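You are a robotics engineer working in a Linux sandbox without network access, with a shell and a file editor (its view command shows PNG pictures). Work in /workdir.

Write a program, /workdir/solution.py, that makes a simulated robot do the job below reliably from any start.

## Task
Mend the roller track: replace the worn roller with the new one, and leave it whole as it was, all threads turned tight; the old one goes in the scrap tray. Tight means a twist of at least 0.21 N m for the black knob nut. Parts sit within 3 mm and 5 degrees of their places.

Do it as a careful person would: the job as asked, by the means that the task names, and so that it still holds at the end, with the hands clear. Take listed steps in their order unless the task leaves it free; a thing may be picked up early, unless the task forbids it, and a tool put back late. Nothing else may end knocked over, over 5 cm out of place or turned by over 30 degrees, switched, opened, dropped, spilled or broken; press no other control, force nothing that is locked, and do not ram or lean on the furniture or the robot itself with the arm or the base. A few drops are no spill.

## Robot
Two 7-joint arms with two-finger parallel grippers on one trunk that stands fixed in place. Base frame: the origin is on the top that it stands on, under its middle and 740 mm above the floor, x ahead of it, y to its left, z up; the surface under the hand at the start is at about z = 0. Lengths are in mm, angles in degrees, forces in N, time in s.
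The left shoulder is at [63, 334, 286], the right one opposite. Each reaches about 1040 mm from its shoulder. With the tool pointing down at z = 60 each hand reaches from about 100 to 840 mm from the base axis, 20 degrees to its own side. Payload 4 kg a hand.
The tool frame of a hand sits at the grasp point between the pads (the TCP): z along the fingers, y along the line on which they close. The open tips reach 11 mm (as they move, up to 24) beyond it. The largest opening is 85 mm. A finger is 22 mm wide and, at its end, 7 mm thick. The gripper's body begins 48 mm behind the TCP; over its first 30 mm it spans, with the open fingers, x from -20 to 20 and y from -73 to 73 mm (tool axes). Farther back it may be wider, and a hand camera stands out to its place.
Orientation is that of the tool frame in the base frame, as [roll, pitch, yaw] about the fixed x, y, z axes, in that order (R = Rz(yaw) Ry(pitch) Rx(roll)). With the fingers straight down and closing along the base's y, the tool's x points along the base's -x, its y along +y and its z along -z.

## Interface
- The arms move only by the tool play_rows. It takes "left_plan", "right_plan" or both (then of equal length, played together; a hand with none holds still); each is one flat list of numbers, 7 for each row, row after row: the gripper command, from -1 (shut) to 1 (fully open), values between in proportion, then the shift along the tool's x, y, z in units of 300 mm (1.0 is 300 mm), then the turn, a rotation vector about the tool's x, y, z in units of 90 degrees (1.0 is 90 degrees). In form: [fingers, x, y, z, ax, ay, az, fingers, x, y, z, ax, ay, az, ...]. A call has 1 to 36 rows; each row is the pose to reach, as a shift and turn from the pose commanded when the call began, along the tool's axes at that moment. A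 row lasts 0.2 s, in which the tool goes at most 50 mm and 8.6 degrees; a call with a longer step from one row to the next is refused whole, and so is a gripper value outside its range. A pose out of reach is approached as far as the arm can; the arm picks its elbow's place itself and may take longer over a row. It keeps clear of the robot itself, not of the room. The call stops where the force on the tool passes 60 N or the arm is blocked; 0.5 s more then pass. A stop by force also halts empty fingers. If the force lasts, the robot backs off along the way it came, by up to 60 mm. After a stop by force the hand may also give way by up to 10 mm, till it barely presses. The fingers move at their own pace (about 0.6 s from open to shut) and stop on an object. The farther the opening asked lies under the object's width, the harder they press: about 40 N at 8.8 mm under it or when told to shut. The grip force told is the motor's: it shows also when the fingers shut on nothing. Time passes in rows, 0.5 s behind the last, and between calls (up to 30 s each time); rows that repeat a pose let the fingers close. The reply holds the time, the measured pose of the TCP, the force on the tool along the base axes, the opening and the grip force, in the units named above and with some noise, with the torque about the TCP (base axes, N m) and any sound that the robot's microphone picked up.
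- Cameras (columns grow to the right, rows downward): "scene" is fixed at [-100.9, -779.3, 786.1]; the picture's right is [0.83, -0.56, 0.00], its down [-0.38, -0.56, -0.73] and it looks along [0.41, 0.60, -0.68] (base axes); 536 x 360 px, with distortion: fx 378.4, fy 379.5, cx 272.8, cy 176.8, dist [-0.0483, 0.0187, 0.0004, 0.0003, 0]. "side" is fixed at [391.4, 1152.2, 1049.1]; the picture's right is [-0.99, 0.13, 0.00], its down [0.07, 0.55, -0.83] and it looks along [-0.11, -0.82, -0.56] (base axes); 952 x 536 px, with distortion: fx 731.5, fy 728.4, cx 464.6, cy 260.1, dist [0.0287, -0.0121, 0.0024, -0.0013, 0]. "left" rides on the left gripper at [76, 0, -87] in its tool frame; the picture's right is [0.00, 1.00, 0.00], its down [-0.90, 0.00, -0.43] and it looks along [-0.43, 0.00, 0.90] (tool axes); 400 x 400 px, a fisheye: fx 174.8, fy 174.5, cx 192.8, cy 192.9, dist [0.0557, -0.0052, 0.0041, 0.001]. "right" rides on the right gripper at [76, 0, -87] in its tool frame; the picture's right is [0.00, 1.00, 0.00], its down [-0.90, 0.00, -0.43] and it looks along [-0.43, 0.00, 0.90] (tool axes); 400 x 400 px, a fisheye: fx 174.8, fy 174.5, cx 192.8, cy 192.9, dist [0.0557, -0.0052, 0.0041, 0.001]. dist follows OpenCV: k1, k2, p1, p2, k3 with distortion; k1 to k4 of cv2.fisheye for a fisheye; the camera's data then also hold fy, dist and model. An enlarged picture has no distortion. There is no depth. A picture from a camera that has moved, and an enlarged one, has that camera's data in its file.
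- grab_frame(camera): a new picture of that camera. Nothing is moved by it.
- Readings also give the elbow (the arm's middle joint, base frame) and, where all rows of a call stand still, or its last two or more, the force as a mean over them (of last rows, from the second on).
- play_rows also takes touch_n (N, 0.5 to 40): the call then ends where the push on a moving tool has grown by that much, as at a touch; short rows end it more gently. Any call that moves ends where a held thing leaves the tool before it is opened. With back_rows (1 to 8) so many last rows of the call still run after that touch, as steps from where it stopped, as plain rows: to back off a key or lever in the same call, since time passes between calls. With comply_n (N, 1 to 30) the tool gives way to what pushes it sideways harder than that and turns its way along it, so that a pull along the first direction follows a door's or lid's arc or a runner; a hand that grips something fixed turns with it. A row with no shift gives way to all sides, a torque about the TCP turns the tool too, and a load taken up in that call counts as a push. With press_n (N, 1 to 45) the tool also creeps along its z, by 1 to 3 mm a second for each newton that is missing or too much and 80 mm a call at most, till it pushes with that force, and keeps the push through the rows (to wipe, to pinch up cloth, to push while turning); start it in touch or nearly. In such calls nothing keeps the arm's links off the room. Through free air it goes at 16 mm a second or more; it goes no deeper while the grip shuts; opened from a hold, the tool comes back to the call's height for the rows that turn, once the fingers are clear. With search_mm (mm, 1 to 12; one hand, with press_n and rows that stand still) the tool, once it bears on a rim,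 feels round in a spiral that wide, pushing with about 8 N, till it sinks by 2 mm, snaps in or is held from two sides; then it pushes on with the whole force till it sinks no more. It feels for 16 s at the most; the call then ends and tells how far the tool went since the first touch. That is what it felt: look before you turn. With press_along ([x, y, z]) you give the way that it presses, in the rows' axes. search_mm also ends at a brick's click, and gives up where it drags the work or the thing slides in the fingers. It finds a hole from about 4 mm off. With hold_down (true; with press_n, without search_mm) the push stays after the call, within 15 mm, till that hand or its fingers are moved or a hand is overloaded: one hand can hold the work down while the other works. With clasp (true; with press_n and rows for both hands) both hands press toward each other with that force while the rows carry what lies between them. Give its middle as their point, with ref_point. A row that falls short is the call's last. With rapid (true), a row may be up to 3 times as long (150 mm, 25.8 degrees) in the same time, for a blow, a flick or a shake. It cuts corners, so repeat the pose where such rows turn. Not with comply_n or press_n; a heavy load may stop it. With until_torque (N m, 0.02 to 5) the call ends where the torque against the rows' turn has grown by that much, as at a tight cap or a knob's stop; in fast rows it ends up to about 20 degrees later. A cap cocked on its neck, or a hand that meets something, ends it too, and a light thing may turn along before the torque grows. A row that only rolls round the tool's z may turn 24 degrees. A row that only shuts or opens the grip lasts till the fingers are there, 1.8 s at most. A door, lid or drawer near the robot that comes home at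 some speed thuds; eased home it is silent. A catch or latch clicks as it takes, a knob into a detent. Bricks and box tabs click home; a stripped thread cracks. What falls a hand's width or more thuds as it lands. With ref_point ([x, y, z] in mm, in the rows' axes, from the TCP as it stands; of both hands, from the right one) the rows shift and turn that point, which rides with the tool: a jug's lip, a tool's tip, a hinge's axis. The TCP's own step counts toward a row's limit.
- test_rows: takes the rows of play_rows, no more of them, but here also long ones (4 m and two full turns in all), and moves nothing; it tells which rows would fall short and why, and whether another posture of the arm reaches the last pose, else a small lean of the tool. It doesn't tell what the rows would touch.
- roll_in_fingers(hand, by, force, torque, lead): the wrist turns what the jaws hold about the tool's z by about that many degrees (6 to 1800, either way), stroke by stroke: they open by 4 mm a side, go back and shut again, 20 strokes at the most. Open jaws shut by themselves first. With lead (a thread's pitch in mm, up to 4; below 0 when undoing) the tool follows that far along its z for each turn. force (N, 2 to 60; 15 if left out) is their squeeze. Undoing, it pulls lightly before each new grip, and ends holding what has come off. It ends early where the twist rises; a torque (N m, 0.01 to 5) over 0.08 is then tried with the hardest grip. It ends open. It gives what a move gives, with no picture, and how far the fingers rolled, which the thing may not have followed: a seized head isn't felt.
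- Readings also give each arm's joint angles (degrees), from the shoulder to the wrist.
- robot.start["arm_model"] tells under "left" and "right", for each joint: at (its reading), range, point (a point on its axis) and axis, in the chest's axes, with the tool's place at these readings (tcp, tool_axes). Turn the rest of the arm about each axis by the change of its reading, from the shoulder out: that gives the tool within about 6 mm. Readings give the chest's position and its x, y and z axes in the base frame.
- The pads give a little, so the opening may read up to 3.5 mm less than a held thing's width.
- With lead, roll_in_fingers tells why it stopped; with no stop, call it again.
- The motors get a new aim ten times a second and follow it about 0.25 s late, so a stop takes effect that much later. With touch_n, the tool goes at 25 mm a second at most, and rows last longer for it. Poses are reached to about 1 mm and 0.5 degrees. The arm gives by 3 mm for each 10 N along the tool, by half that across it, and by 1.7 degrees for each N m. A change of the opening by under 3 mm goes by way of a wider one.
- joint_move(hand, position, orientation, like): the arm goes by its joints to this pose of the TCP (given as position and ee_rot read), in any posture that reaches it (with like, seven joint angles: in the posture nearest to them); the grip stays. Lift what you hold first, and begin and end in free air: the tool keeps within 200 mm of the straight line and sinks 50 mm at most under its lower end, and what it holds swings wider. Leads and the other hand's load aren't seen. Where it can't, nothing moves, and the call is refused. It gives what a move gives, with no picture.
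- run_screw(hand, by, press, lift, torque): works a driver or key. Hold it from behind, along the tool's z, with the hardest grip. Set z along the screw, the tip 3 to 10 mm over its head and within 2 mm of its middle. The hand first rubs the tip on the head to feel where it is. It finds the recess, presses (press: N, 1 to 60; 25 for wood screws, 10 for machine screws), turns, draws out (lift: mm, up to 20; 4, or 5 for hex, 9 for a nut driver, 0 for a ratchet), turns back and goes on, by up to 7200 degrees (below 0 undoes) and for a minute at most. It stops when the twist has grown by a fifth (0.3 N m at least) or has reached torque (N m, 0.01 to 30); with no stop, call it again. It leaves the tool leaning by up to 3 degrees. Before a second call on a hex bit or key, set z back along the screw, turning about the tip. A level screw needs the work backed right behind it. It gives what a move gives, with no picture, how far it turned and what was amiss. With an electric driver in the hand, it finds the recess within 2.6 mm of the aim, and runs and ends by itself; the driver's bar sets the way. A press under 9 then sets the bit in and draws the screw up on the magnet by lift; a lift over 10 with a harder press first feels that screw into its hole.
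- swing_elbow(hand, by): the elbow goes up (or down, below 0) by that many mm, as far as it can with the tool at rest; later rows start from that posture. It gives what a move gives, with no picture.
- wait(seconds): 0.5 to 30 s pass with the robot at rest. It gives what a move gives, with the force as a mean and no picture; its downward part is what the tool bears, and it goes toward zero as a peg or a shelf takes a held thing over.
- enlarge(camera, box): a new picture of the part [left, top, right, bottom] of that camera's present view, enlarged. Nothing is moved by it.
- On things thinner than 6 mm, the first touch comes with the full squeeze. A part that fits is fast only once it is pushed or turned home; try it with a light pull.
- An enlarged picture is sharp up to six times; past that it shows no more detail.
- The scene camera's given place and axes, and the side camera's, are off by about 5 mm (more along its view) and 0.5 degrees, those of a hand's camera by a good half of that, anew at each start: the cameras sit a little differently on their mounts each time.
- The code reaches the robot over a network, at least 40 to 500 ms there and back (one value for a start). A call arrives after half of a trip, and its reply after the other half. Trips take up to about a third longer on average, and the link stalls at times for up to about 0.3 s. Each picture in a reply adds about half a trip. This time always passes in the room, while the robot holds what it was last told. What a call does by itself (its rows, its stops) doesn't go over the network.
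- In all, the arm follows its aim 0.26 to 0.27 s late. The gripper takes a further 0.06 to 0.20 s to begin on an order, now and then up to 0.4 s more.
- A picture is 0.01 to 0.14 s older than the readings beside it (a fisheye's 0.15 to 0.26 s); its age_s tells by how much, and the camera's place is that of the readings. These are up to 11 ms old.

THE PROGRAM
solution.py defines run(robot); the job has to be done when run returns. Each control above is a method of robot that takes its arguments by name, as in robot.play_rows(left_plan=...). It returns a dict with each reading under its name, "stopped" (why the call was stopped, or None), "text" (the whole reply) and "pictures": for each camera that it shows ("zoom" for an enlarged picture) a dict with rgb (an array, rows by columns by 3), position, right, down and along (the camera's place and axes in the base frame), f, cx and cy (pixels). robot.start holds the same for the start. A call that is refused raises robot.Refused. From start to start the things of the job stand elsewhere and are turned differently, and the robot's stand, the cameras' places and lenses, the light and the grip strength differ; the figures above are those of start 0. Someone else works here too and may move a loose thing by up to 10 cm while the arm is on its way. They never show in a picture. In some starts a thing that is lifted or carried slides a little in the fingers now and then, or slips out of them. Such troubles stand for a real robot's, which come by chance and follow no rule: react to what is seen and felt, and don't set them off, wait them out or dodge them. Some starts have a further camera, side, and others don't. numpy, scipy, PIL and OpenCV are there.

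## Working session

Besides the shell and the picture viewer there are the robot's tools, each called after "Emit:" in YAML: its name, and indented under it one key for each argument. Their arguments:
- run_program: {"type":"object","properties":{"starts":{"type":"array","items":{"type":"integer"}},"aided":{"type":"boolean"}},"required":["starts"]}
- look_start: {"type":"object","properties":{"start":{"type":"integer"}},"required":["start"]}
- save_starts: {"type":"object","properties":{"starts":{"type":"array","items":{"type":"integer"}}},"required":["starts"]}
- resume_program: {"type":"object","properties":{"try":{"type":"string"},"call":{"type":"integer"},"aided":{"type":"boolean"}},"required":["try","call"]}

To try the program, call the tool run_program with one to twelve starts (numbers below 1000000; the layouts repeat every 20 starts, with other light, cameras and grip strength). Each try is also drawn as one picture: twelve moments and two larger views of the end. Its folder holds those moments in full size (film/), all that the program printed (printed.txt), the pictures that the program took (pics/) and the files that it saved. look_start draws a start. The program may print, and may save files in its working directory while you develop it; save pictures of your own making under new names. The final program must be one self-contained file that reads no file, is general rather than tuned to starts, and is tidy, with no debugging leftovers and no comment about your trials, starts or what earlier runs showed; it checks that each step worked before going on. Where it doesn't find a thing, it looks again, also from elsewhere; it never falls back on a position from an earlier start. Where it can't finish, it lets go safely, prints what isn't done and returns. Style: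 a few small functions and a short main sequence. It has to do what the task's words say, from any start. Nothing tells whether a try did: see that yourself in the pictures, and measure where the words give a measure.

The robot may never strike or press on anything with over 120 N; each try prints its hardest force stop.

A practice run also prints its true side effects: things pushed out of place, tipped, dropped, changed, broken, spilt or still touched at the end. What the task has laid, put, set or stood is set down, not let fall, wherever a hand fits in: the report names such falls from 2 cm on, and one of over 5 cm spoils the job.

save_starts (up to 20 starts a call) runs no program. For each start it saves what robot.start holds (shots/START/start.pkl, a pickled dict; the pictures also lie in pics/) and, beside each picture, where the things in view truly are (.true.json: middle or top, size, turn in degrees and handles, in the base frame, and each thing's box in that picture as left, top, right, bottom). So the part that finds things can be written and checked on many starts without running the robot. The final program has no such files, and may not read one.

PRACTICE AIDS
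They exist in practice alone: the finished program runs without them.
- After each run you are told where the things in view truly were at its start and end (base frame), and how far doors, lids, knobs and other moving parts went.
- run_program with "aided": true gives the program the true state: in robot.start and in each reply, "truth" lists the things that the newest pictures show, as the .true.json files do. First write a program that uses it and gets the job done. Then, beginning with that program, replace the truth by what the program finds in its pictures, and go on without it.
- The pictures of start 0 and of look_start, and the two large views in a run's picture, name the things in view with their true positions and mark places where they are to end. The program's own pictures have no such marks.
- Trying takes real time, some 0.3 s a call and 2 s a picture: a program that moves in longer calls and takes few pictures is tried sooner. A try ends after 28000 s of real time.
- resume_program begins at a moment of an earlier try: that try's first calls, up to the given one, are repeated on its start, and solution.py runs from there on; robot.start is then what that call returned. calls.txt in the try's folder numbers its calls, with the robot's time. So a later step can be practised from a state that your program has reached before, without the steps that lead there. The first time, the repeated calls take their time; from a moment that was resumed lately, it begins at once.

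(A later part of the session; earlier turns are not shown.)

```bash
cd /workdir/runs && ls 018_start0 | head -30; cut -c1-260 018_start0/log.txt | grep -v ' twist ' | head -230
```

```text
calls.txt
film
film.png
log.txt
pics
printed.txt
solution.py
v001.pkl
v002.pkl
v003.pkl
v004.pkl
v005.pkl
v006.pkl
v007.pkl
v008.pkl
v009.pkl
v010.pkl
v011.pkl
v012.pkl
v013.pkl
v014.pkl
v015.pkl
v016.pkl
v017.pkl
v018.pkl
v019.pkl
v020.pkl
v021.pkl
v022.pkl
v023.pkl
  11.1   take_posture  ('left', True, array([-74.,   7.,   1.,  82.,  -0.,  91.,  -0.]))
  21.1   take_posture  ('right', True, array([ 19.,  -9.,  -7., 110.,  -1.,  79.,   2.]))
  40.8   fit v004 track guess [ 292. -212.   54.  -88.    0.    0.] -> [ 290.  -210.3   54.   -90.     0.     0. ] sup 0.87 None [-0.64, 1.19, 0.24, 0.03, -0.04, -0.03]
  40.8 > survey  
  59.0   take_posture  ('right', True, array([68., 18.,  5., 86., -2., 76.,  2.]))
  59.0   fit v007 roller guess [252. 112.  14.   8.   0.   0.] -> [256.2 112.   14.    8.5   0.    0. ] sup 0.33 ('TRUE', [256.0, 106.0, 28.0], -89.0, 90) 
  59.0   locate roller 7 fits -> [256.3 106.5  28.    1.3   0.    0. ] ('TRUE', [256.0, 106.0, 28.0], -89.0, 90)
  59.0   fit v007 scrap tray guess [ 300.  -504.    17.5    0.     0.     0. ] -> [ 300.4 -510.2   17.5   -0.     0.     0. ] sup 0.69 None 
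  59.0   locate scrap tray 2 fits -> [ 300.4 -510.2   17.5   -0.     0.     0. ] None
  59.0 > survey  {'wide': False}
  81.5   take_posture  ('right', True, array([-53.,  -8., -12., 115.,  -2.,  73.,   3.]))
  81.5 > take_off near knob 
  88.8    f 7 ['touch_n'] [ 224.1 -211.7   89.1  -33.5   10.1   -0.1] lag [-0.2  0.1  0.5] F [-0.6, -0.5, -0.4] Tz 0.02 gap 38.4 0.0 J [-14  24 -46 142  18  26 -80]  
  90.2   take_hold near knob (10, np.int64(70))
 265.6    f 4 ['touch_n'] [ 222.  -209.   119.2  106.1   10.1   -0.2] lag [-0.7  0.9  0.9] F [0.4, -0.5, -0.7] Tz -0.03 gap 26.1 39.9 J [ -8  34 -80 139  49  56  -2]  
 265.6   choose near knob pick [ 221.3 -208.1  120.1  106.5   10.    -0. ] place [364.   18.3  27.6  90.   10.   -0. ] target [364.   16.    7.5  90.    0.    0. ]
 278.7    f 33 ['touch_n'] [364.1  15.9  26.6  89.9   9.9  -0. ] lag [-0.1  2.4 -4. ] F [-1.1, -0.2, 1.0] Tz 0.04 gap 26.1 39.3 J [ 23  61 -54  93  56  67  -6] stopped in row 33 (right hand): the force on the tool changed by as much as was asked; the commanded
 278.7   lower  True
 282.1 > survey  {'wide': False}
 296.4   take_posture  ('right', True, array([-55.,  -8., -14., 115.,  -2.,  73.,   3.]))
 296.4 > take_off far knob 
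 303.8    f 7 ['touch_n'] [ 358.  -210.2   88.3 -118.1   -0.1    0.1] lag [-0.  -0.  -0.3] F [-0.5, -0.4, -0.1] Tz 0.01 gap 38.0 0.1 J [-110  -52  -98  126  -60   63  -72]  
 305.1   take_hold far knob (0, 140)
 402.1    f 5 ['touch_n'] [ 357.7 -210.   118.9  161.9    0.3   -0.1] lag [ 0.3 -0.2 -0.4] F [-0.7, -0.4, -0.8] Tz -0.01 gap 28.1 39.6 J [-138  -21 -149  125  -18   38  163]  
 402.1   choose far knob pick [ 358.  -210.2  118.5  161.9    0.    -0. ] place [208.  16.  26.  90.   0.  -0.] target [208.   16.    7.5  90.    0.    0. ]
 415.1    f 33 ['touch_n'] [208.8  16.2  27.3  90.2   0.    0.1] lag [-0.8 -0.2 -6.3] F [-0.6, 0.6, 0.0] Tz 0.03 gap 28.1 40.2 J [ -92  -41 -144  119  -44   34   69] stopped in row 33 (right hand): the force on the tool changed by as much as was asked; the com
 415.1   lower  True
 418.4 > survey  {'wide': False}
 436.4   take_posture  ('right', True, array([-57.,  -8., -15., 115.,  -2.,  73.,   4.]))
 436.4 > take_off near rail 
 436.4   choose near rail pick [ 222.  -206.9   75.5   90.    15.    -0. ] place [ 139.5 -632.    29.5    0.    15.    -0. ] target [ 136. -632.    8. -180.    0.    0.]
 444.2   fit v017 guide rail guess [ 222.  -210.3   54.   -90.     0.     0. ] -> [ 222.  -210.6   54.   -90.1    0.     0. ] sup 1.00 ('TRUE', [222.0, -210.0, 54.0], -90.0, 0) 
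 449.2    f 10 ['touch_n'] [ 221.9 -207.6   75.4   90.    15.    -0. ] lag [0.1 0.5 0.1] F [0.0, 0.7, 0.0] Tz 0.0 gap 37.5 0.1 J [ 18  31 -44 138  44  43 -10]  
 450.7   fit v018 guide rail guess [ 222.  -210.6   54.   -90.1    0.     0. ] -> [ 222.2 -210.2   54.7  -90.1    0.1    0. ] sup 1.00 ('TRUE', [222.0, -210.0, 54.0], -90.0, 0) 
 454.3    f 10 ['touch_n'] [ 222.3 -207.2  121.7   90.    15.    -0. ] lag [-0.3  0.1 -0.2] F [0.0, -0.3, -0.4] Tz 0.0 gap 18.1 39.7 J [ 10  23 -52 135  33  50   2]  
 468.6    f 33 ['touch_n'] [ 140.  -632.1   29.8   -0.    14.9    0. ] lag [-0.5  0.1 -5.3] F [-0.9, 0.4, 1.5] Tz 0.0 gap 18.1 39.7 J [-68  36  -8 126  37  31  27] stopped in row 33 (right hand): the force on the tool changed by as much as was asked; the comma
 468.6   lower  True
 472.6 > survey  {'wide': False}
 490.3   take_posture  ('right', True, array([68., 18.,  6., 86., -2., 76.,  2.]))
 490.3 > take_off far rail 
 490.3   choose far rail pick [ 358.  -210.2   73.5   90.     0.    -0. ] place [124.  196.   27.5   0.    0.   -0. ] target [ 124.  196.    8. -180.    0.    0.]
 497.6   fit v022 guide rail guess [ 358.  -210.2   54.   -90.     0.     0. ] -> [ 358.1 -210.5   54.   -90.     0.     0. ] sup 1.00 ('TRUE', [358.0, -210.0, 54.0], -90.0, 0) 
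 502.9    f 10 ['touch_n'] [ 358.4 -210.5   73.4   89.9    0.     0.1] lag [-0.3  0.   0.1] F [0.1, -0.8, -0.4] Tz 0.0 gap 38.1 0.2 J [ 32  26  13 128 -12  27  81]  
 504.4   fit v023 guide rail guess [ 358.1 -210.5   54.   -90.     0.     0. ] -> [ 358.1 -210.8   54.4  -90.     0.5   -0. ] sup 1.00 ('TRUE', [358.0, -210.0, 54.0], -90.0, 1) 
 508.0    f 10 ['touch_n'] [ 357.7 -210.4  119.5   89.9    0.     0.1] lag [ 0.4 -0.1  0. ] F [-0.7, 0.0, -0.3] Tz -0.01 gap 18.1 39.7 J [ 35  19  17 126  -9  37  78]  
 522.1    f 33 ['touch_n'] [124.7 196.6  27.   -0.2   0.    0. ] lag [-0.7 -0.6 -4.5] F [-0.4, -0.1, 0.0] Tz 0.01 gap 18.1 40.1 J [102  52  34  89 -35  50 -56] stopped in row 33 (right hand): the force on the tool changed by as much as was asked; the commanded
 522.1   lower  True
 525.5 > survey  {'wide': False}
 544.2   take_posture  ('right', True, array([-53.,  -8., -13., 115.,  -2.,  73.,   3.]))
 544.2 > scrap worn roller 
 544.2   fit v026 scrap tray guess [ 300.4 -510.2   17.5   -0.     0.     0. ] -> [ 300.6 -510.6   17.5   -0.1    0.     0. ] sup 0.72 ('TRUE', [300.0, -510.0, 18.0], -90.0, 0) 
 544.2   locate scrap tray 1 fits -> [ 300.6 -510.6   17.5   -0.1    0.     0. ] ('TRUE', [300.0, -510.0, 18.0], -90.0, 0)
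 544.2   choose worn roller pick [ 292.8 -285.3   53.3    0.    12.    -0. ] place [ 303.4 -510.6   34.8   -0.1   12.    -0. ] target [ 300.6 -510.6   17.5   -0.1    0.     0. ]
 552.5    f 13 ['touch_n'] [ 292.9 -285.2   53.2    0.1   12.1    0.2] lag [-0.1 -0.1  0.1] F [0.4, -0.5, 0.6] Tz 0.01 gap 38.1 0.2 J [-14  33 -29 132  23  33 -34]  
 557.5    f 13 ['touch_n'] [ 292.5 -285.2  117.2   -0.    12.     0.2] lag [ 0.3 -0.1  0.1] F [-0.3, 0.4, -1.3] Tz -0.04 gap 28.2 40.0 J [-20  23 -36 128  14  46 -26]  
 560.6   fit v027 scrap tray guess [ 300.6 -510.6   17.5   -0.1    0.     0. ] -> [ 300.5 -510.4   17.5    0.3    0.     0. ] sup 0.62 ('TRUE', [300.0, -510.0, 18.0], -90.0, 0) 
 560.6   locate scrap tray 6 fits -> [ 300.5 -510.4   17.5    0.3    0.     0. ] ('TRUE', [300.0, -510.0, 18.0], -90.0, 0)
 573.4    f 30 ['touch_n'] [ 304.1 -510.7   35.4    0.1   12.     0.2] lag [-0.7  0.1 -5.6] F [0.2, 1.3, 0.1] Tz 0.02 gap 28.2 40.0 J [-46  37 -21 123  31  37   0] stopped in row 30 (right hand): the force on the tool changed by as much as was asked; the comma
 573.4   lower  True
 577.3   fit v028 worn roller guess [ 300.6 -510.6   17.5   -0.1    0.     0. ] -> [ 299.5 -509.9   17.5   -2.6    0.     0. ] sup 0.00 ('TRUE', [301.0, -509.0, 18.0], -90.0, 90) 
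 577.3   locate worn roller 16 fits -> [ 313.  -480.4   18.    -0.8    0.     0. ] ('TRUE', [301.0, -509.0, 18.0], -90.0, 90)
 577.3   fit v028 scrap tray guess [ 300.6 -510.6   17.5   -0.1    0.     0. ] -> [ 300.5 -509.9   17.5   -0.     0.     0. ] sup 0.74 ('TRUE', [300.0, -510.0, 18.0], -90.0, 0) 
 577.3   locate scrap tray 1 fits -> [ 300.5 -509.9   17.5   -0.     0.     0. ] ('TRUE', [300.0, -510.0, 18.0], -90.0, 0)
 577.3 > survey  {'wide': False}
 601.1   take_posture  ('right', True, array([68., 18.,  6., 86., -2., 76.,  2.]))
 601.1   fit v031 roller guess [256.3 106.5  28.    1.3   0.    0. ] -> [255.8 106.6  28.    1.3   0.    0. ] sup 0.74 ('TRUE', [256.0, 106.0, 28.0], -89.0, 90) 
 601.1   locate roller 1 fits -> [255.8 106.6  28.    1.3   0.    0. ] ('TRUE', [256.0, 106.0, 28.0], -89.0, 90)
 601.1 > put_in new roller 
 601.1   choose new roller pick [258.6 106.6  45.3   1.3  12.   -0. ] place [ 292.8 -285.3   53.3    0.    12.    -0. ] target [ 290.  -285.3   36.     0.     0.     0. ]
 606.8   fit v032 roller guess [255.8 106.6  28.    1.3   0.    0. ] -> [255.4 105.8  28.    1.2   0.    0. ] sup 0.79 ('TRUE', [256.0, 106.0, 28.0], -89.0, 90) 
 613.0    f 15 ['touch_n'] [257.6 105.9  45.6   1.1  12.    0.1] lag [ 0.6 -0.  -0.3] F [0.3, -0.4, -0.2] Tz 0.01 gap 37.5 0.2 J [ 66  45  11  93 -23  51 -40]  
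 614.5   fit v033 roller guess [255.4 105.8  28.    1.2   0.    0. ] -> [255.5 105.4  27.4   1.2   0.5  -0. ] sup 0.86 ('TRUE', [256.0, 106.0, 28.0], -89.0, 90) 
 619.2    f 15 ['touch_n'] [258.2 106.2 117.4   1.1  11.9   0.1] lag [-0.  -0.3 -0.1] F [0.9, 0.1, -0.8] Tz 0.03 gap 27.7 39.7 J [ 68  39  14  90 -21  61 -43]  
 623.6   fit v034 roller guess [ 290.  -285.5  100.     0.1    0.    -0.3] -> [ 291.4 -286.    99.6    0.1    0.1   -0.3] sup 0.88 ('TRUE', [291.0, -285.0, 100.0], -90.0, 90) 
 631.4    f 23 ['touch_n'] [ 292.9 -285.4   53.8    0.1   11.9    0.2] lag [-0.1  0.1 -5.5] F [-0.2, 0.1, 1.4] Tz -0.01 gap 27.7 39.7 J [ 23  29  20 134 -20  32  14] stopped in row 23 (right hand): the force on the tool changed by as much as was asked; the com
 631.4   lower  True
 634.5   fit v035 roller guess [ 290.  -285.3   36.     0.     0.     0. ] -> [ 289.8 -285.7   36.     0.2    0.     0. ] sup 0.93 ('TRUE', [291.0, -285.0, 36.0], -90.0, 90) 
 634.5 > survey  {'wide': False}
 647.5   fit v038 guide rail guess [ 124.  196.    8. -180.    0.    0.] -> [124.1 196.8   8.  179.7   0.    0. ] sup 0.95 ('TRUE', [125.0, 196.0, 8.0], 180.0, 0) 
 647.5   locate guide rail 1 fits -> [124.1 196.8   8.  179.7   0.    0. ] ('TRUE', [125.0, 196.0, 8.0], 180.0, 0)
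 647.5 > put_in far rail 
 647.5   choose far rail pick [124.1 196.8  27.5  -0.3   0.   -0. ] place [ 358.  -210.2   73.5   90.     0.    -0. ] target [ 358.  -210.2   54.   -90.     0.     0. ]
 653.5   fit v039 guide rail guess [124.1 196.8   8.  179.7   0.    0. ] -> [124.3 195.9   8.  179.8   0.    0. ] sup 1.00 ('TRUE', [125.0, 196.0, 8.0], 180.0, 0) 
 660.3    f 19 ['touch_n'] [123.3 195.5  28.    0.1   0.1  -0.1] lag [ 1.   0.4 -0.5] F [-0.9, -0.2, -0.5] Tz -0.03 gap 37.8 0.0 J [ 87  48   6  88  -7  44 -77]  
 661.9   fit v040 guide rail guess [124.3 195.9   8.  179.8   0.    0. ] -> [124.2 195.4   8.2 179.8   0.4  -0. ] sup 1.00 ('TRUE', [125.0, 196.0, 8.0], 180.0, 0) 
 667.4    f 19 ['touch_n'] [124.  195.9 120.4   0.1   0.1  -0. ] lag [ 0.3 -0.  -0.9] F [0.5, 0.0, -0.3] Tz 0.01 gap 17.9 39.4 J [ 87  40   7  85  -6  56 -78]  
 672.3   fit v041 guide rail guess [ 357.6 -211.5   99.8  -89.9    0.1   -0.1] -> [ 357.3 -211.    99.9  -89.9    0.1   -0.1] sup 1.00 ('TRUE', [357.0, -210.0, 99.0], -90.0, 0) 
 678.1    f 18 ['touch_n'] [ 357.1 -210.4   90.2   90.1   -0.1    0.1] lag [  0.9   0.2 -21.7] F [-0.4, -0.9, 0.7] Tz -0.01 gap 17.9 40.2 J [  9  24 -16 127  13  30  55] stopped in row 13 (right hand): the force on the tool changed by as much as was asked; the
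 683.9    f 3 ['press_n', 'search_mm', 'press_along'] [ 358.7 -211.5   74.1   90.     0.1    0.1] lag [-1.6  1.1 16.1] F [0.2, -1.3, 1.5] Tz 0.02 gap 17.9 40.0 J [ 10  27 -15 128  14  27  54] stopped in row 3 (right hand): it sank and bears again, or is held f
 683.9   lower  True
 686.8   fit v042 guide rail guess [ 358.  -210.2   54.   -90.     0.     0. ] -> [ 358.4 -210.9   54.   -90.     0.     0. ] sup 0.96 ('TRUE', [358.0, -211.0, 54.0], -90.0, 0) 
 686.8 > survey  {'wide': False}
 705.8   take_posture  ('right', True, array([68., 18.,  6., 86., -2., 76.,  2.]))
 705.8   fit v045 guide rail guess [ 136. -632.    8. -180.    0.    0.] -> [ 138.  -632.9    8.  -179.9    0.     0. ] sup 0.89 ('TRUE', [138.0, -632.0, 8.0], 180.0, 0) 
 705.8   locate guide rail 1 fits -> [ 138.  -632.9    8.  -179.9    0.     0. ] ('TRUE', [138.0, -632.0, 8.0], 180.0, 0)
 705.8 > put_in near rail 
 705.8   choose near rail pick [ 141.5 -632.9   29.5    0.1   15.    -0. ] place [ 222.  -206.9   75.5   90.    15.    -0. ] target [ 222.  -210.3   54.   -90.     0.     0. ]
 714.2   fit v046 guide rail guess [ 138.  -632.9    8.  -179.9    0.     0. ] -> [ 137.6 -632.5    8.   179.9    0.     0. ] sup 1.00 ('TRUE', [138.0, -632.0, 8.0], 180.0, 0) 
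 721.1    f 19 ['touch_n'] [ 140.7 -632.5   29.2   -0.3   14.9   -0.1] lag [0.4 0.  0.3] F [0.0, 0.4, -0.3] Tz -0.01 gap 37.8 0.1 J [ 73 -58 115 128  73  67  -8]  
 722.7   fit v047 guide rail guess [ 137.6 -632.5    8.   179.9    0.     0. ] -> [ 137.2 -632.6    8.3  179.8    0.2   -0. ] sup 1.00 ('TRUE', [138.0, -632.0, 8.0], 180.0, 0) 
 728.2    f 19 ['touch_n'] [ 140.9 -632.7  121.9   -0.2   15.2    0.2] lag [ 0.2  0.2 -0.4] F [-0.2, -0.1, -1.8] Tz 0.0 gap 18.0 39.8 J [ 66 -48 102 123  58  75   4]  
 733.4   fit v048 guide rail guess [ 221.6 -210.    99.9  -90.     0.2   -0.2] -> [ 221.6 -210.5   99.4  -90.1   -0.4   -0.2] sup 1.00 ('TRUE', [222.0, -210.0, 98.0], -90.0, 0) 
 739.1    f 17 ['touch_n'] [ 222.9 -206.1   93.    89.8   14.7    0. ] lag [ -0.9  -0.8 -22.5] F [-0.7, -0.2, 0.1] Tz 0.01 gap 18.0 39.6 J [175 -56  91 140  58  76 -36] stopped in row 12 (right hand): the force on the tool changed by as much as was asked; the 
 754.0    f 3 ['press_n', 'search_mm', 'press_along'] [ 222.1 -207.7   91.3   89.3   14.6   -0.2] lag [0.8 1.6 1.7] F [-1.0, -0.9, -1.2] Tz 0.02 gap 18.0 40.0 J [175 -56  92 140  58  75 -37]  ['right hand out of reach, approached as far as the arm can: row 3 (
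 766.9    f 3 ['press_n', 'search_mm', 'press_along'] [ 222.5 -206.9   90.1   89.3   14.6   -0.2] lag [-0.4 -0.8  1.2] F [-1.0, 0.3, -0.7] Tz -0.02 gap 18.0 39.7 J [176 -56  92 140  59  75 -37]  ['right hand out of reach, approached as far as the arm can: row 
 769.3    f 7 ['touch_n'] [ 220.6 -207.4  122.2   90.6   15.2    0.4] lag [ 1.4  0.5 -0.7] F [-0.1, 0.4, -0.6] Tz -0.05 gap 18.0 40.5 J [173 -53  86 138  52  78 -32]  
 769.3   lower  False
 769.3   fit v049 guide rail guess [ 220.5 -211.   100.7  -89.5   -0.2   -0.4] -> [ 220.7 -211.4   99.9  -89.6   -1.    -0.4] sup 1.00 ('TRUE', [221.0, -211.0, 99.0], -89.0, 1) 
 774.9    f 18 ['touch_n'] [ 221.1 -207.    93.2   90.5   14.4   -0. ] lag [  0.6   0.3 -21.8] F [0.9, 0.0, 0.2] Tz 0.01 gap 18.0 40.0 J [175 -56  91 140  58  76 -36] stopped in row 12 (right hand): the force on the tool changed by as much as was asked; the co
 784.3    f 3 ['press_n', 'search_mm', 'press_along'] [ 222.8 -206.5   85.1   90.    14.2    0.1] lag [-1.7 -0.5  8.1] F [-1.2, -0.3, -1.5] Tz -0.02 gap 18.0 40.3 J [176 -57  92 141  60  75 -37]  ['right hand out of reach, approached as far as the arm can: row
 797.3    f 3 ['press_n', 'search_mm', 'press_along'] [ 222.8 -206.3   84.    90.1   14.2    0.3] lag [ 0.  -0.2  1.1] F [-4.7, -0.6, -0.8] Tz -0.01 gap 18.0 39.5 J [176 -59  92 141  60  76 -38]  ['right hand out of reach, approached as far as the arm can: row
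 799.9    f 8 ['touch_n'] [ 221.9 -206.9  122.5   89.9   14.1    0. ] lag [-0.2  0.2 -0.1] F [-0.7, 1.2, -0.5] Tz 0.01 gap 18.0 39.9 J [172 -54  84 138  52  79 -33]  
 799.9   lower  False
 799.9   fit v050 guide rail guess [ 222.1 -210.5  100.1  -90.2    0.2   -0. ] -> [ 221.9 -210.5  100.1  -89.6    0.3    0. ] sup 1.00 ('TRUE', [222.0, -210.0, 99.0], -90.0, 0) 
 805.8    f 17 ['touch_n'] [ 222.2 -206.7   87.8   89.7   14.     0.1] lag [ -0.3   0.1 -16.4] F [-2.4, 0.8, 0.2] Tz 0.19 gap 18.0 40.4 J [175 -57  92 141  59  75 -37] stopped in row 13 (right hand): the force on the tool changed by as much as was asked; the c
 818.8    f 3 ['press_n', 'search_mm', 'press_along'] [ 222.8 -206.8   84.4   89.9   13.8    0.2] lag [-0.6  0.1  3.4] F [-4.4, 0.4, -0.2] Tz 0.23 gap 18.0 39.8 J [175 -57  92 141  60  74 -37]  ['right hand out of reach, approached as far as the arm can: row 2
 831.7    f 3 ['press_n', 'search_mm', 'press_along'] [ 222.8 -206.7   83.    89.9   13.9    0.4] lag [ 0.  -0.1  1.4] F [-8.3, -0.1, 0.2] Tz 0.23 gap 18.0 39.9 J [175 -59  92 141  60  76 -38]  ['right hand out of reach, approached as far as the arm can: row 1
 834.3    f 8 ['touch_n'] [ 223.8 -206.   122.3   89.1   14.7   -0.4] lag [-1.9 -0.6  0.1] F [-0.4, 1.1, -1.3] Tz -0.02 gap 18.0 40.0 J [172 -54  85 138  52  80 -34]  
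 834.3   lower  False
 834.3 !! Trouble: the near rail does not go down into its place.
 834.3 > recover  
     unreachable [ 221.9 -206.6  122.4   89.6   14.4   -0. ] [136.  -76.3  30.4  89.6  14.4  -0. ] 13 right hand would fall short: row 6, 7, 8, 9, 10, 11, 12, 13 (row 6: joint 1 at its end (1 is at the shoulder); short by 4.0 mm and 0.0 degrees; another postur
     unreachable [ 221.9 -206.6  122.4   89.6   14.4   -0. ] [199.7 232.   30.4  -0.4  14.4  -0. ] 17 right hand would fall short: row 5, 6, 7, 8, 9, 10, 11, 12, 13, 14, 15, 16, 17 (row 5: joint 1 at its end (1 is at the shoulder); short by 7.0 mm and 0.0 degr
 834.3   choose near rail pick [ 221.9 -206.6  122.4   89.6   14.4   -0. ] place [ 331.7 -728.    30.4   -0.4   14.4   -0. ] target [ 328. -728.    8. -180.    0.    0.]
 851.1    f 33 ['touch_n'] [ 331.8 -728.    31.    -0.6   14.6   -0.3] lag [-0.1  0.  -5.6] F [0.2, -0.8, 0.6] Tz -0.03 gap 18.0 39.5 J [ 94 -78 100  90  78  95  -2] stopped in row 33 (right hand): the force on the tool changed by as much as was asked; the com
 851.1   lower  True
 856.8 > survey  {'wide': False}
 869.3   fit v053 guide rail guess [ 328. -728.    8. -180.    0.    0.] -> [ 329.1 -728.4    8.   179.6    0.     0. ] sup 0.93 ('TRUE', [329.0, -728.0, 8.0], 180.0, 0) 
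 869.3   locate guide rail 1 fits -> [ 329.1 -728.4    8.   179.6    0.     0. ] ('TRUE', [329.0, -728.0, 8.0], 180.0, 0)
 869.3 > put_in near rail 
 869.3   choose near rail pick [ 332.6 -728.4   29.5   -0.4   15.    -0. ] place [ 222.  -206.9   75.5   90.    15.    -0. ] target [ 222.  -210.3   54.   -90.     0.     0. ]
 879.0   fit v054 guide rail guess [ 329.1 -728.4    8.   179.6    0.     0. ] -> [ 328.6 -728.3    8.   179.5    0.     0. ] sup 1.00 ('TRUE', [329.0, -728.0, 8.0], 180.0, 0) 
 885.7    f 19 ['touch_n'] [ 332.5 -727.8   28.5   -0.4   15.    -0.1] lag [-0.4 -0.5  1. ] F [-0.6, 0.5, 0.6] Tz -0.03 gap 37.8 0.1 J [-19  60  54  90 -38  61  80]  
 887.3   fit v055 guide rail guess [ 328.6 -728.3    8.   179.5    0.     0. ] -> [ 328.2 -728.4    8.5  179.5    0.1    0. ] sup 1.00 ('TRUE', [328.0, -728.0, 8.0], 180.0, 0) 
 892.9    f 19 ['touch_n'] [ 332.6 -728.1  120.8   -0.4   15.    -0.1] lag [-0.5 -0.2  0.7] F [-0.2, 0.4, -0.7] Tz 0.05 gap 18.1 39.9 J [-17  52  59  86 -31  71  78]  
 898.0   fit v056 guide rail guess [ 221.7 -209.9   99.6  -90.     0.2   -0.1] -> [ 221.9 -210.7  100.6  -90.2    0.6   -0.1] sup 1.00 ('TRUE', [222.0, -210.0, 101.0], -90.0, 0) 
 903.5    f 17 ['touch_n'] [ 222.4 -206.9   90.7   90.    14.8    0.1] lag [ -0.4   0.  -20.2] F [1.6, 0.7, 0.9] Tz -0.02 gap 18.1 39.9 J [ 92  27  55 140 -18  35  67] stopped in row 12 (right hand): the force on the tool changed by as much as was asked; the c
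 909.0    f 3 ['press_n', 'search_mm', 'press_along'] [ 221.3 -206.    74.6   90.    15.    -0.1] lag [ 1.1 -0.9 16.1] F [0.3, 0.2, 2.2] Tz 0.02 gap 18.1 39.2 J [ 89  30  51 141 -21  32  69] stopped in row 3 (right hand): it sank and bears again, or is held fr
 909.0   lower  True
 912.6   fit v057 guide rail guess [ 222.  -210.3   54.   -90.     0.     0. ] -> [ 221.4 -210.5   54.   -90.1    0.     0. ] sup 1.00 ('TRUE', [221.0, -210.0, 54.0], -90.0, 0) 
 912.6 > survey  {'wide': False}
 935.3   take_posture  ('right', True, array([-54.,  -8., -13., 115.,  -2.,  73.,   4.]))
 935.3   fit v060 black knob nut guess [208.   16.    7.5  90.    0.    0. ] -> [208.5  16.    7.5  90.    0.    0. ] sup 0.97 ('TRUE', [209.0, 16.0, 8.0], -91.0, 0) 
 935.3   locate black knob nut 1 fits -> [208.5  16.    7.5  90.    0.    0. ] ('TRUE', [209.0, 16.0, 8.0], -91.0, 0)
 935.3 > screw_on far knob 
 935.3   choose far knob pick [208.5  16.   26.   30.    0.   -0. ] place [ 358.  -210.2   94.    30.     0.    -0. ] target [ 358.  -210.2   75.5   30.     0.     0. ]
 942.0   fit v061 black knob nut guess [208.5  16.    7.5  90.    0.    0. ] -> [208.1  15.6   7.5  90.    0.    0. ] sup 0.94 ('TRUE', [209.0, 16.0, 8.0], -91.0, 0) 
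 948.8    f 19 ['touch_n'] [207.8  16.4  25.8  30.   -0.2  -0.1] lag [ 0.3 -0.8  0.2] F [-0.7, 0.7, -0.4] Tz 0.01 gap 38.1 0.0 J [ -80  -49 -126  119  -59   45   22]  
 955.1    f 19 ['touch_n'] [207.3  16.  119.3  30.   -0.2   0. ] lag [ 0.8 -0.4 -0.8] F [0.1, 0.0, -0.2] Tz -0.05 gap 26.2 40.1 J [ -72  -40 -114  114  -45   56   11]  
 958.7   fit v062 black knob nut guess [ 357.1 -210.8   99.6   30.1    0.1    0.2] -> [ 357.2 -210.8   99.8   30.1    0.1    0.2] sup 0.59 ('TRUE', [358.0, -210.0, 100.0], -81.0, 4) 
 963.7    f 10 ['touch_n'] [ 357.7 -210.3   93.3   30.     0.2    0.3] lag [ 0.3  0.1 -4.3] F [0.3, 0.1, 0.5] Tz 0.03 gap 25.9 39.5 J [-119  -35 -119  126  -45   46   60] stopped in row 10 (right hand): the force on the tool changed by as much as was asked; th
 963.7   lower  True
 974.3    f 7 ['touch_n'] [ 358.3 -209.6   93.8  161.8    0.4    0.2] lag [-0.3 -0.6  0.2] F [-0.2, 0.3, -0.5] Tz 0.0 gap 37.7 0.1 J [-139  -25 -150  126  -22   33  166]  
 975.6   take_hold far knob (0, 140)
 984.2    f 34 ['until_torque'] [ 357.9 -210.2   93.2 -117.9    0.1    0.1] lag [ 0.1 -0.   0.8] F [0.3, 0.3, -2.9] Tz -0.02 gap 25.8 39.6 J [-108  -59  -89  126  -63   74  -67]  
 999.5    f 34 ['until_torque'] [ 358.  -210.3   93.2 -118.2   -0.2   -0.3] lag [-0.   0.1  0. ] F [0.3, -1.5, 0.4] Tz 0.01 gap 26.8 39.8 J [-109  -58  -90  125  -63   73  -68]  
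1014.7    f 34 ['until_torque'] [ 357.8 -210.    91.6 -117.9   -0.1   -0.1] lag [ 0.2 -0.2  0.8] F [0.5, -0.2, -0.8] Tz -0.04 gap 27.6 39.4 J [-109  -57  -91  125  -62   71  -69]  
1030.0    f 34 ['until_torque'] [ 358.  -210.    91.4 -117.9   -0.1   -0.1] lag [-0.  -0.2  0.3] F [0.6, 0.1, -0.3] Tz 0.01 gap 27.9 39.5 J [-109  -56  -92  126  -62   70  -70]  
1044.3    f 34 ['until_torque'] [ 358.  -210.    90.1 -118.1   -0.1   -0.1] lag [-0.  -0.2  0.8] F [0.5, -0.3, -0.7] Tz -0.02 gap 27.0 39.4 J [-109  -56  -92  126  -62   70  -69]  
1059.5    f 34 ['until_torque'] [ 358.1 -209.9   89.  -118.1    0.    -0. ] lag [-0.1 -0.3  1.1] F [1.1, 0.2, -6.0] Tz 0.01 gap 26.0 40.1 J [-109  -55  -93  126  -62   68  -70]  
1073.9    f 34 ['until_torque'] [ 358.1 -209.6   89.9 -117.9    0.     0. ] lag [-0.1 -0.6 -0.6] F [0.4, 0.5, 1.6] Tz 0.01 gap 27.0 40.1 J [-109  -56  -92  126  -62   70  -69]  
1088.2    f 34 ['until_torque'] [ 358.  -209.8   88.8  -64.6   -0.3   -0. ] lag [-0.  -0.4 -0.2] F [-0.7, 1.1, 1.7] Tz -0.11 gap 27.9 39.7 J [-111  -46 -103  126  -56   57  -23] stopped in row 28 (right hand): the torque grew by the amount asked; the commanded
1098.6   run_down far knob (True, -70)
1101.2 > survey  {'wide': False}
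1114.0   take_posture  ('right', False, array([ -75.,  -32., -108.,   85.,  -30.,   85.,   31.]))
1114.0   fit v065 black knob nut guess [364.   16.    7.5  90.    0.    0. ] -> [363.8  12.4   7.5  90.    0.    0. ] sup 0.74 ('TRUE', [364.0, 12.0, 8.0], -66.0, 0) 
1114.0   locate black knob nut 1 fits -> [363.8  12.4   7.5  90.    0.    0. ] ('TRUE', [364.0, 12.0, 8.0], -66.0, 0)
1114.0 > screw_on near knob 
1114.0   choose near knob pick [366.8  14.1  28.   30.   15.   -0. ] place [ 225.  -208.6   96.    30.    15.    -0. ] target [ 222.  -210.3   75.5   30.     0.     0. ]
1120.1   fit v066 black knob nut guess [363.8  12.4   7.5  90.    0.    0. ] -> [364.2  11.8   7.5  90.    0.    0. ] sup 1.00 ('TRUE', [364.0, 12.0, 8.0], -66.0, 0) 
1127.0    f 19 ['touch_n'] [366.9  13.4  27.9  30.1  15.    0.1] lag [0.3 0.2 0.1] F [0.5, 0.4, -0.4] Tz 0.01 gap 37.8 0.1 J [-106  -64 -120   86  -52   79   26]  
1133.0    f 19 ['touch_n'] [367.8  13.8 120.2  30.1  15.    0.1] lag [-0.6 -0.2  0.3] F [0.0, -0.3, -0.4] Tz -0.06 gap 28.2 39.3 J [-105  -57 -116   82  -46   88   23]  
1136.3   fit v067 black knob nut guess [ 220.9 -211.   100.6   30.2    0.     0.1] -> [ 220.3 -211.8   99.9   30.2    0.     0.1] sup 0.56 ('TRUE', [222.0, -211.0, 101.0], -66.0, 2) 
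1141.4    f 10 ['touch_n'] [ 224.8 -208.6   95.6   30.2   15.2    0.5] lag [ 0.2  0.  -4.6] F [-0.2, -0.3, -0.3] Tz -0.04 gap 27.6 39.6 J [ -99  -41 -106  132  -40   59   52] stopped in row 10 (right hand): the force on the tool changed by as much as was asked
1141.4   lower  True
1150.7    f 7 ['touch_n'] [ 221.5 -208.7   95.4  106.4   10.2   -0. ] lag [-0.2  0.6  0.2] F [0.1, -0.3, -0.4] Tz 0.03 gap 38.3 0.1 J [ -88  -25 -119  142  -23   31   94]  
1152.0   take_hold near knob (10, np.int64(70))
1156.4    f 17 ['until_torque'] [ 223.2 -210.8   95.3  -34.    10.    -0.1] lag [ 0.7 -0.8  0.3] F [-3.2, 1.8, -0.1] Tz 0.0 gap 27.9 40.1 J [-103  -43  -92  142  -54   64   17]  
1166.5    f 17 ['until_torque'] [ 223.6 -210.9   95.1  -33.6    9.9   -0.3] lag [ 0.3 -0.7  0.1] F [-2.9, 1.7, 0.6] Tz 0.0 gap 27.9 39.8 J [-103  -43  -92  141  -54   64   17]  
1176.9    f 17 ['until_torque'] [ 223.4 -211.1   94.8  -33.8    9.9   -0.1] lag [ 0.5 -0.5 -0. ] F [-3.4, 0.2, 0.6] Tz 0.02 gap 27.9 39.4 J [-103  -43  -92  142  -54   64   17]  
1187.3    f 17 ['until_torque'] [ 223.3 -210.9   94.2  -33.8   10.1   -0.2] lag [ 0.6 -0.7  0.2] F [-3.7, 2.5, -0.3] Tz 0.01 gap 27.4 39.8 J [-103  -44  -92  142  -54   64   18]  
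1197.4    f 17 ['until_torque'] [ 223.6 -211.1   93.5  -33.4   10.    -0.1] lag [ 0.3 -0.5  0.5] F [-2.3, 2.9, 0.2] Tz -0.03 gap 26.9 40.0 J [-103  -44  -92  142  -54   64   18]  
1207.6    f 17 ['until_torque'] [ 223.5 -210.9   93.3  -33.7   10.    -0.4] lag [ 0.4 -0.7  0.3] F [-2.3, 1.4, 0.1] Tz -0.01 gap 26.0 40.1 J [-103  -44  -91  142  -54   65   18]  
1217.8    f 17 ['until_torque'] [ 223.  -210.5   93.1  -33.6   10.2    0.1] lag [ 0.9 -1.1  0.1] F [-4.4, 1.0, 0.4] Tz 0.0 gap 26.0 39.8 J [-103  -44  -92  142  -55   64   19]  
1228.3    f 17 ['until_torque'] [ 223.7 -211.    92.8  -34.    10.1    0.1] lag [ 0.2 -0.6  0. ] F [-3.3, -0.6, 0.7] Tz -0.02 gap 26.1 39.9 J [-103  -45  -91  142  -55   65   19]  
1238.8    f 17 ['until_torque'] [ 223.8 -211.1   92.7  -33.9   10.1   -0. ] lag [ 0.1 -0.5 -0.3] F [-2.3, -0.6, -0.6] Tz -0.01 gap 26.2 39.0 J [-103  -45  -91  142  -55   65   19]  
1248.9    f 17 ['until_torque'] [ 223.7 -211.2   92.8  -33.8   10.    -0.1] lag [ 0.2 -0.4 -0.7] F [-1.9, 3.0, -0.8] Tz -0.02 gap 26.2 39.5 J [-103  -45  -91  142  -55   65   19]  
1259.3    f 17 ['until_torque'] [ 223.9 -211.2   92.4  -33.6   10.    -0.1] lag [ 0.  -0.4 -0.7] F [-2.3, 2.5, 0.4] Tz 0.01 gap 25.9 39.8 J [-103  -45  -91  142  -55   66   19]  
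1269.8    f 17 ['until_torque'] [ 222.8 -210.5   91.2  -33.6   10.1   -0.2] lag [ 1.1 -1.1  0.1] F [-4.3, 4.0, -0.5] Tz 0.05 gap 25.8 39.4 J [-103  -46  -91  142  -55   66   20]  
1280.3    f 17 ['until_torque'] [ 223.3 -210.9   91.8  -33.6   10.1    0.1] lag [ 0.6 -0.7 -0.9] F [-2.9, 4.6, 0.9] Tz 0.0 gap 26.1 40.0 J [-103  -46  -90  142  -55   66   20]  
1291.3    f 17 ['until_torque'] [ 223.4 -211.1   90.9  -33.5   10.     0.2] lag [ 0.5 -0.5 -0.4] F [-3.7, 1.4, 0.2] Tz 0.01 gap 25.9 40.0 J [-103  -47  -90  142  -56   67   21]  
1302.4    f 17 ['until_torque'] [ 223.  -210.8   90.2  -33.7   10.    -0. ] lag [ 0.9 -0.8 -0.1] F [-3.6, 1.4, -0.6] Tz 0.02 gap 25.9 40.2 J [-103  -47  -90  142  -56   67   21]  
1314.0    f 17 ['until_torque'] [ 224.2 -211.2   90.4  -25.4    9.9   -0. ] lag [-0.3 -0.4 -0.7] F [-1.8, 1.8, 0.5] Tz -0.18 gap 26.1 39.8 J [-102  -47  -91  141  -55   66   26] stopped in row 17 (right hand): the torque grew by the amount asked; the commanded
1324.8   run_down near knob (True, -90)
```

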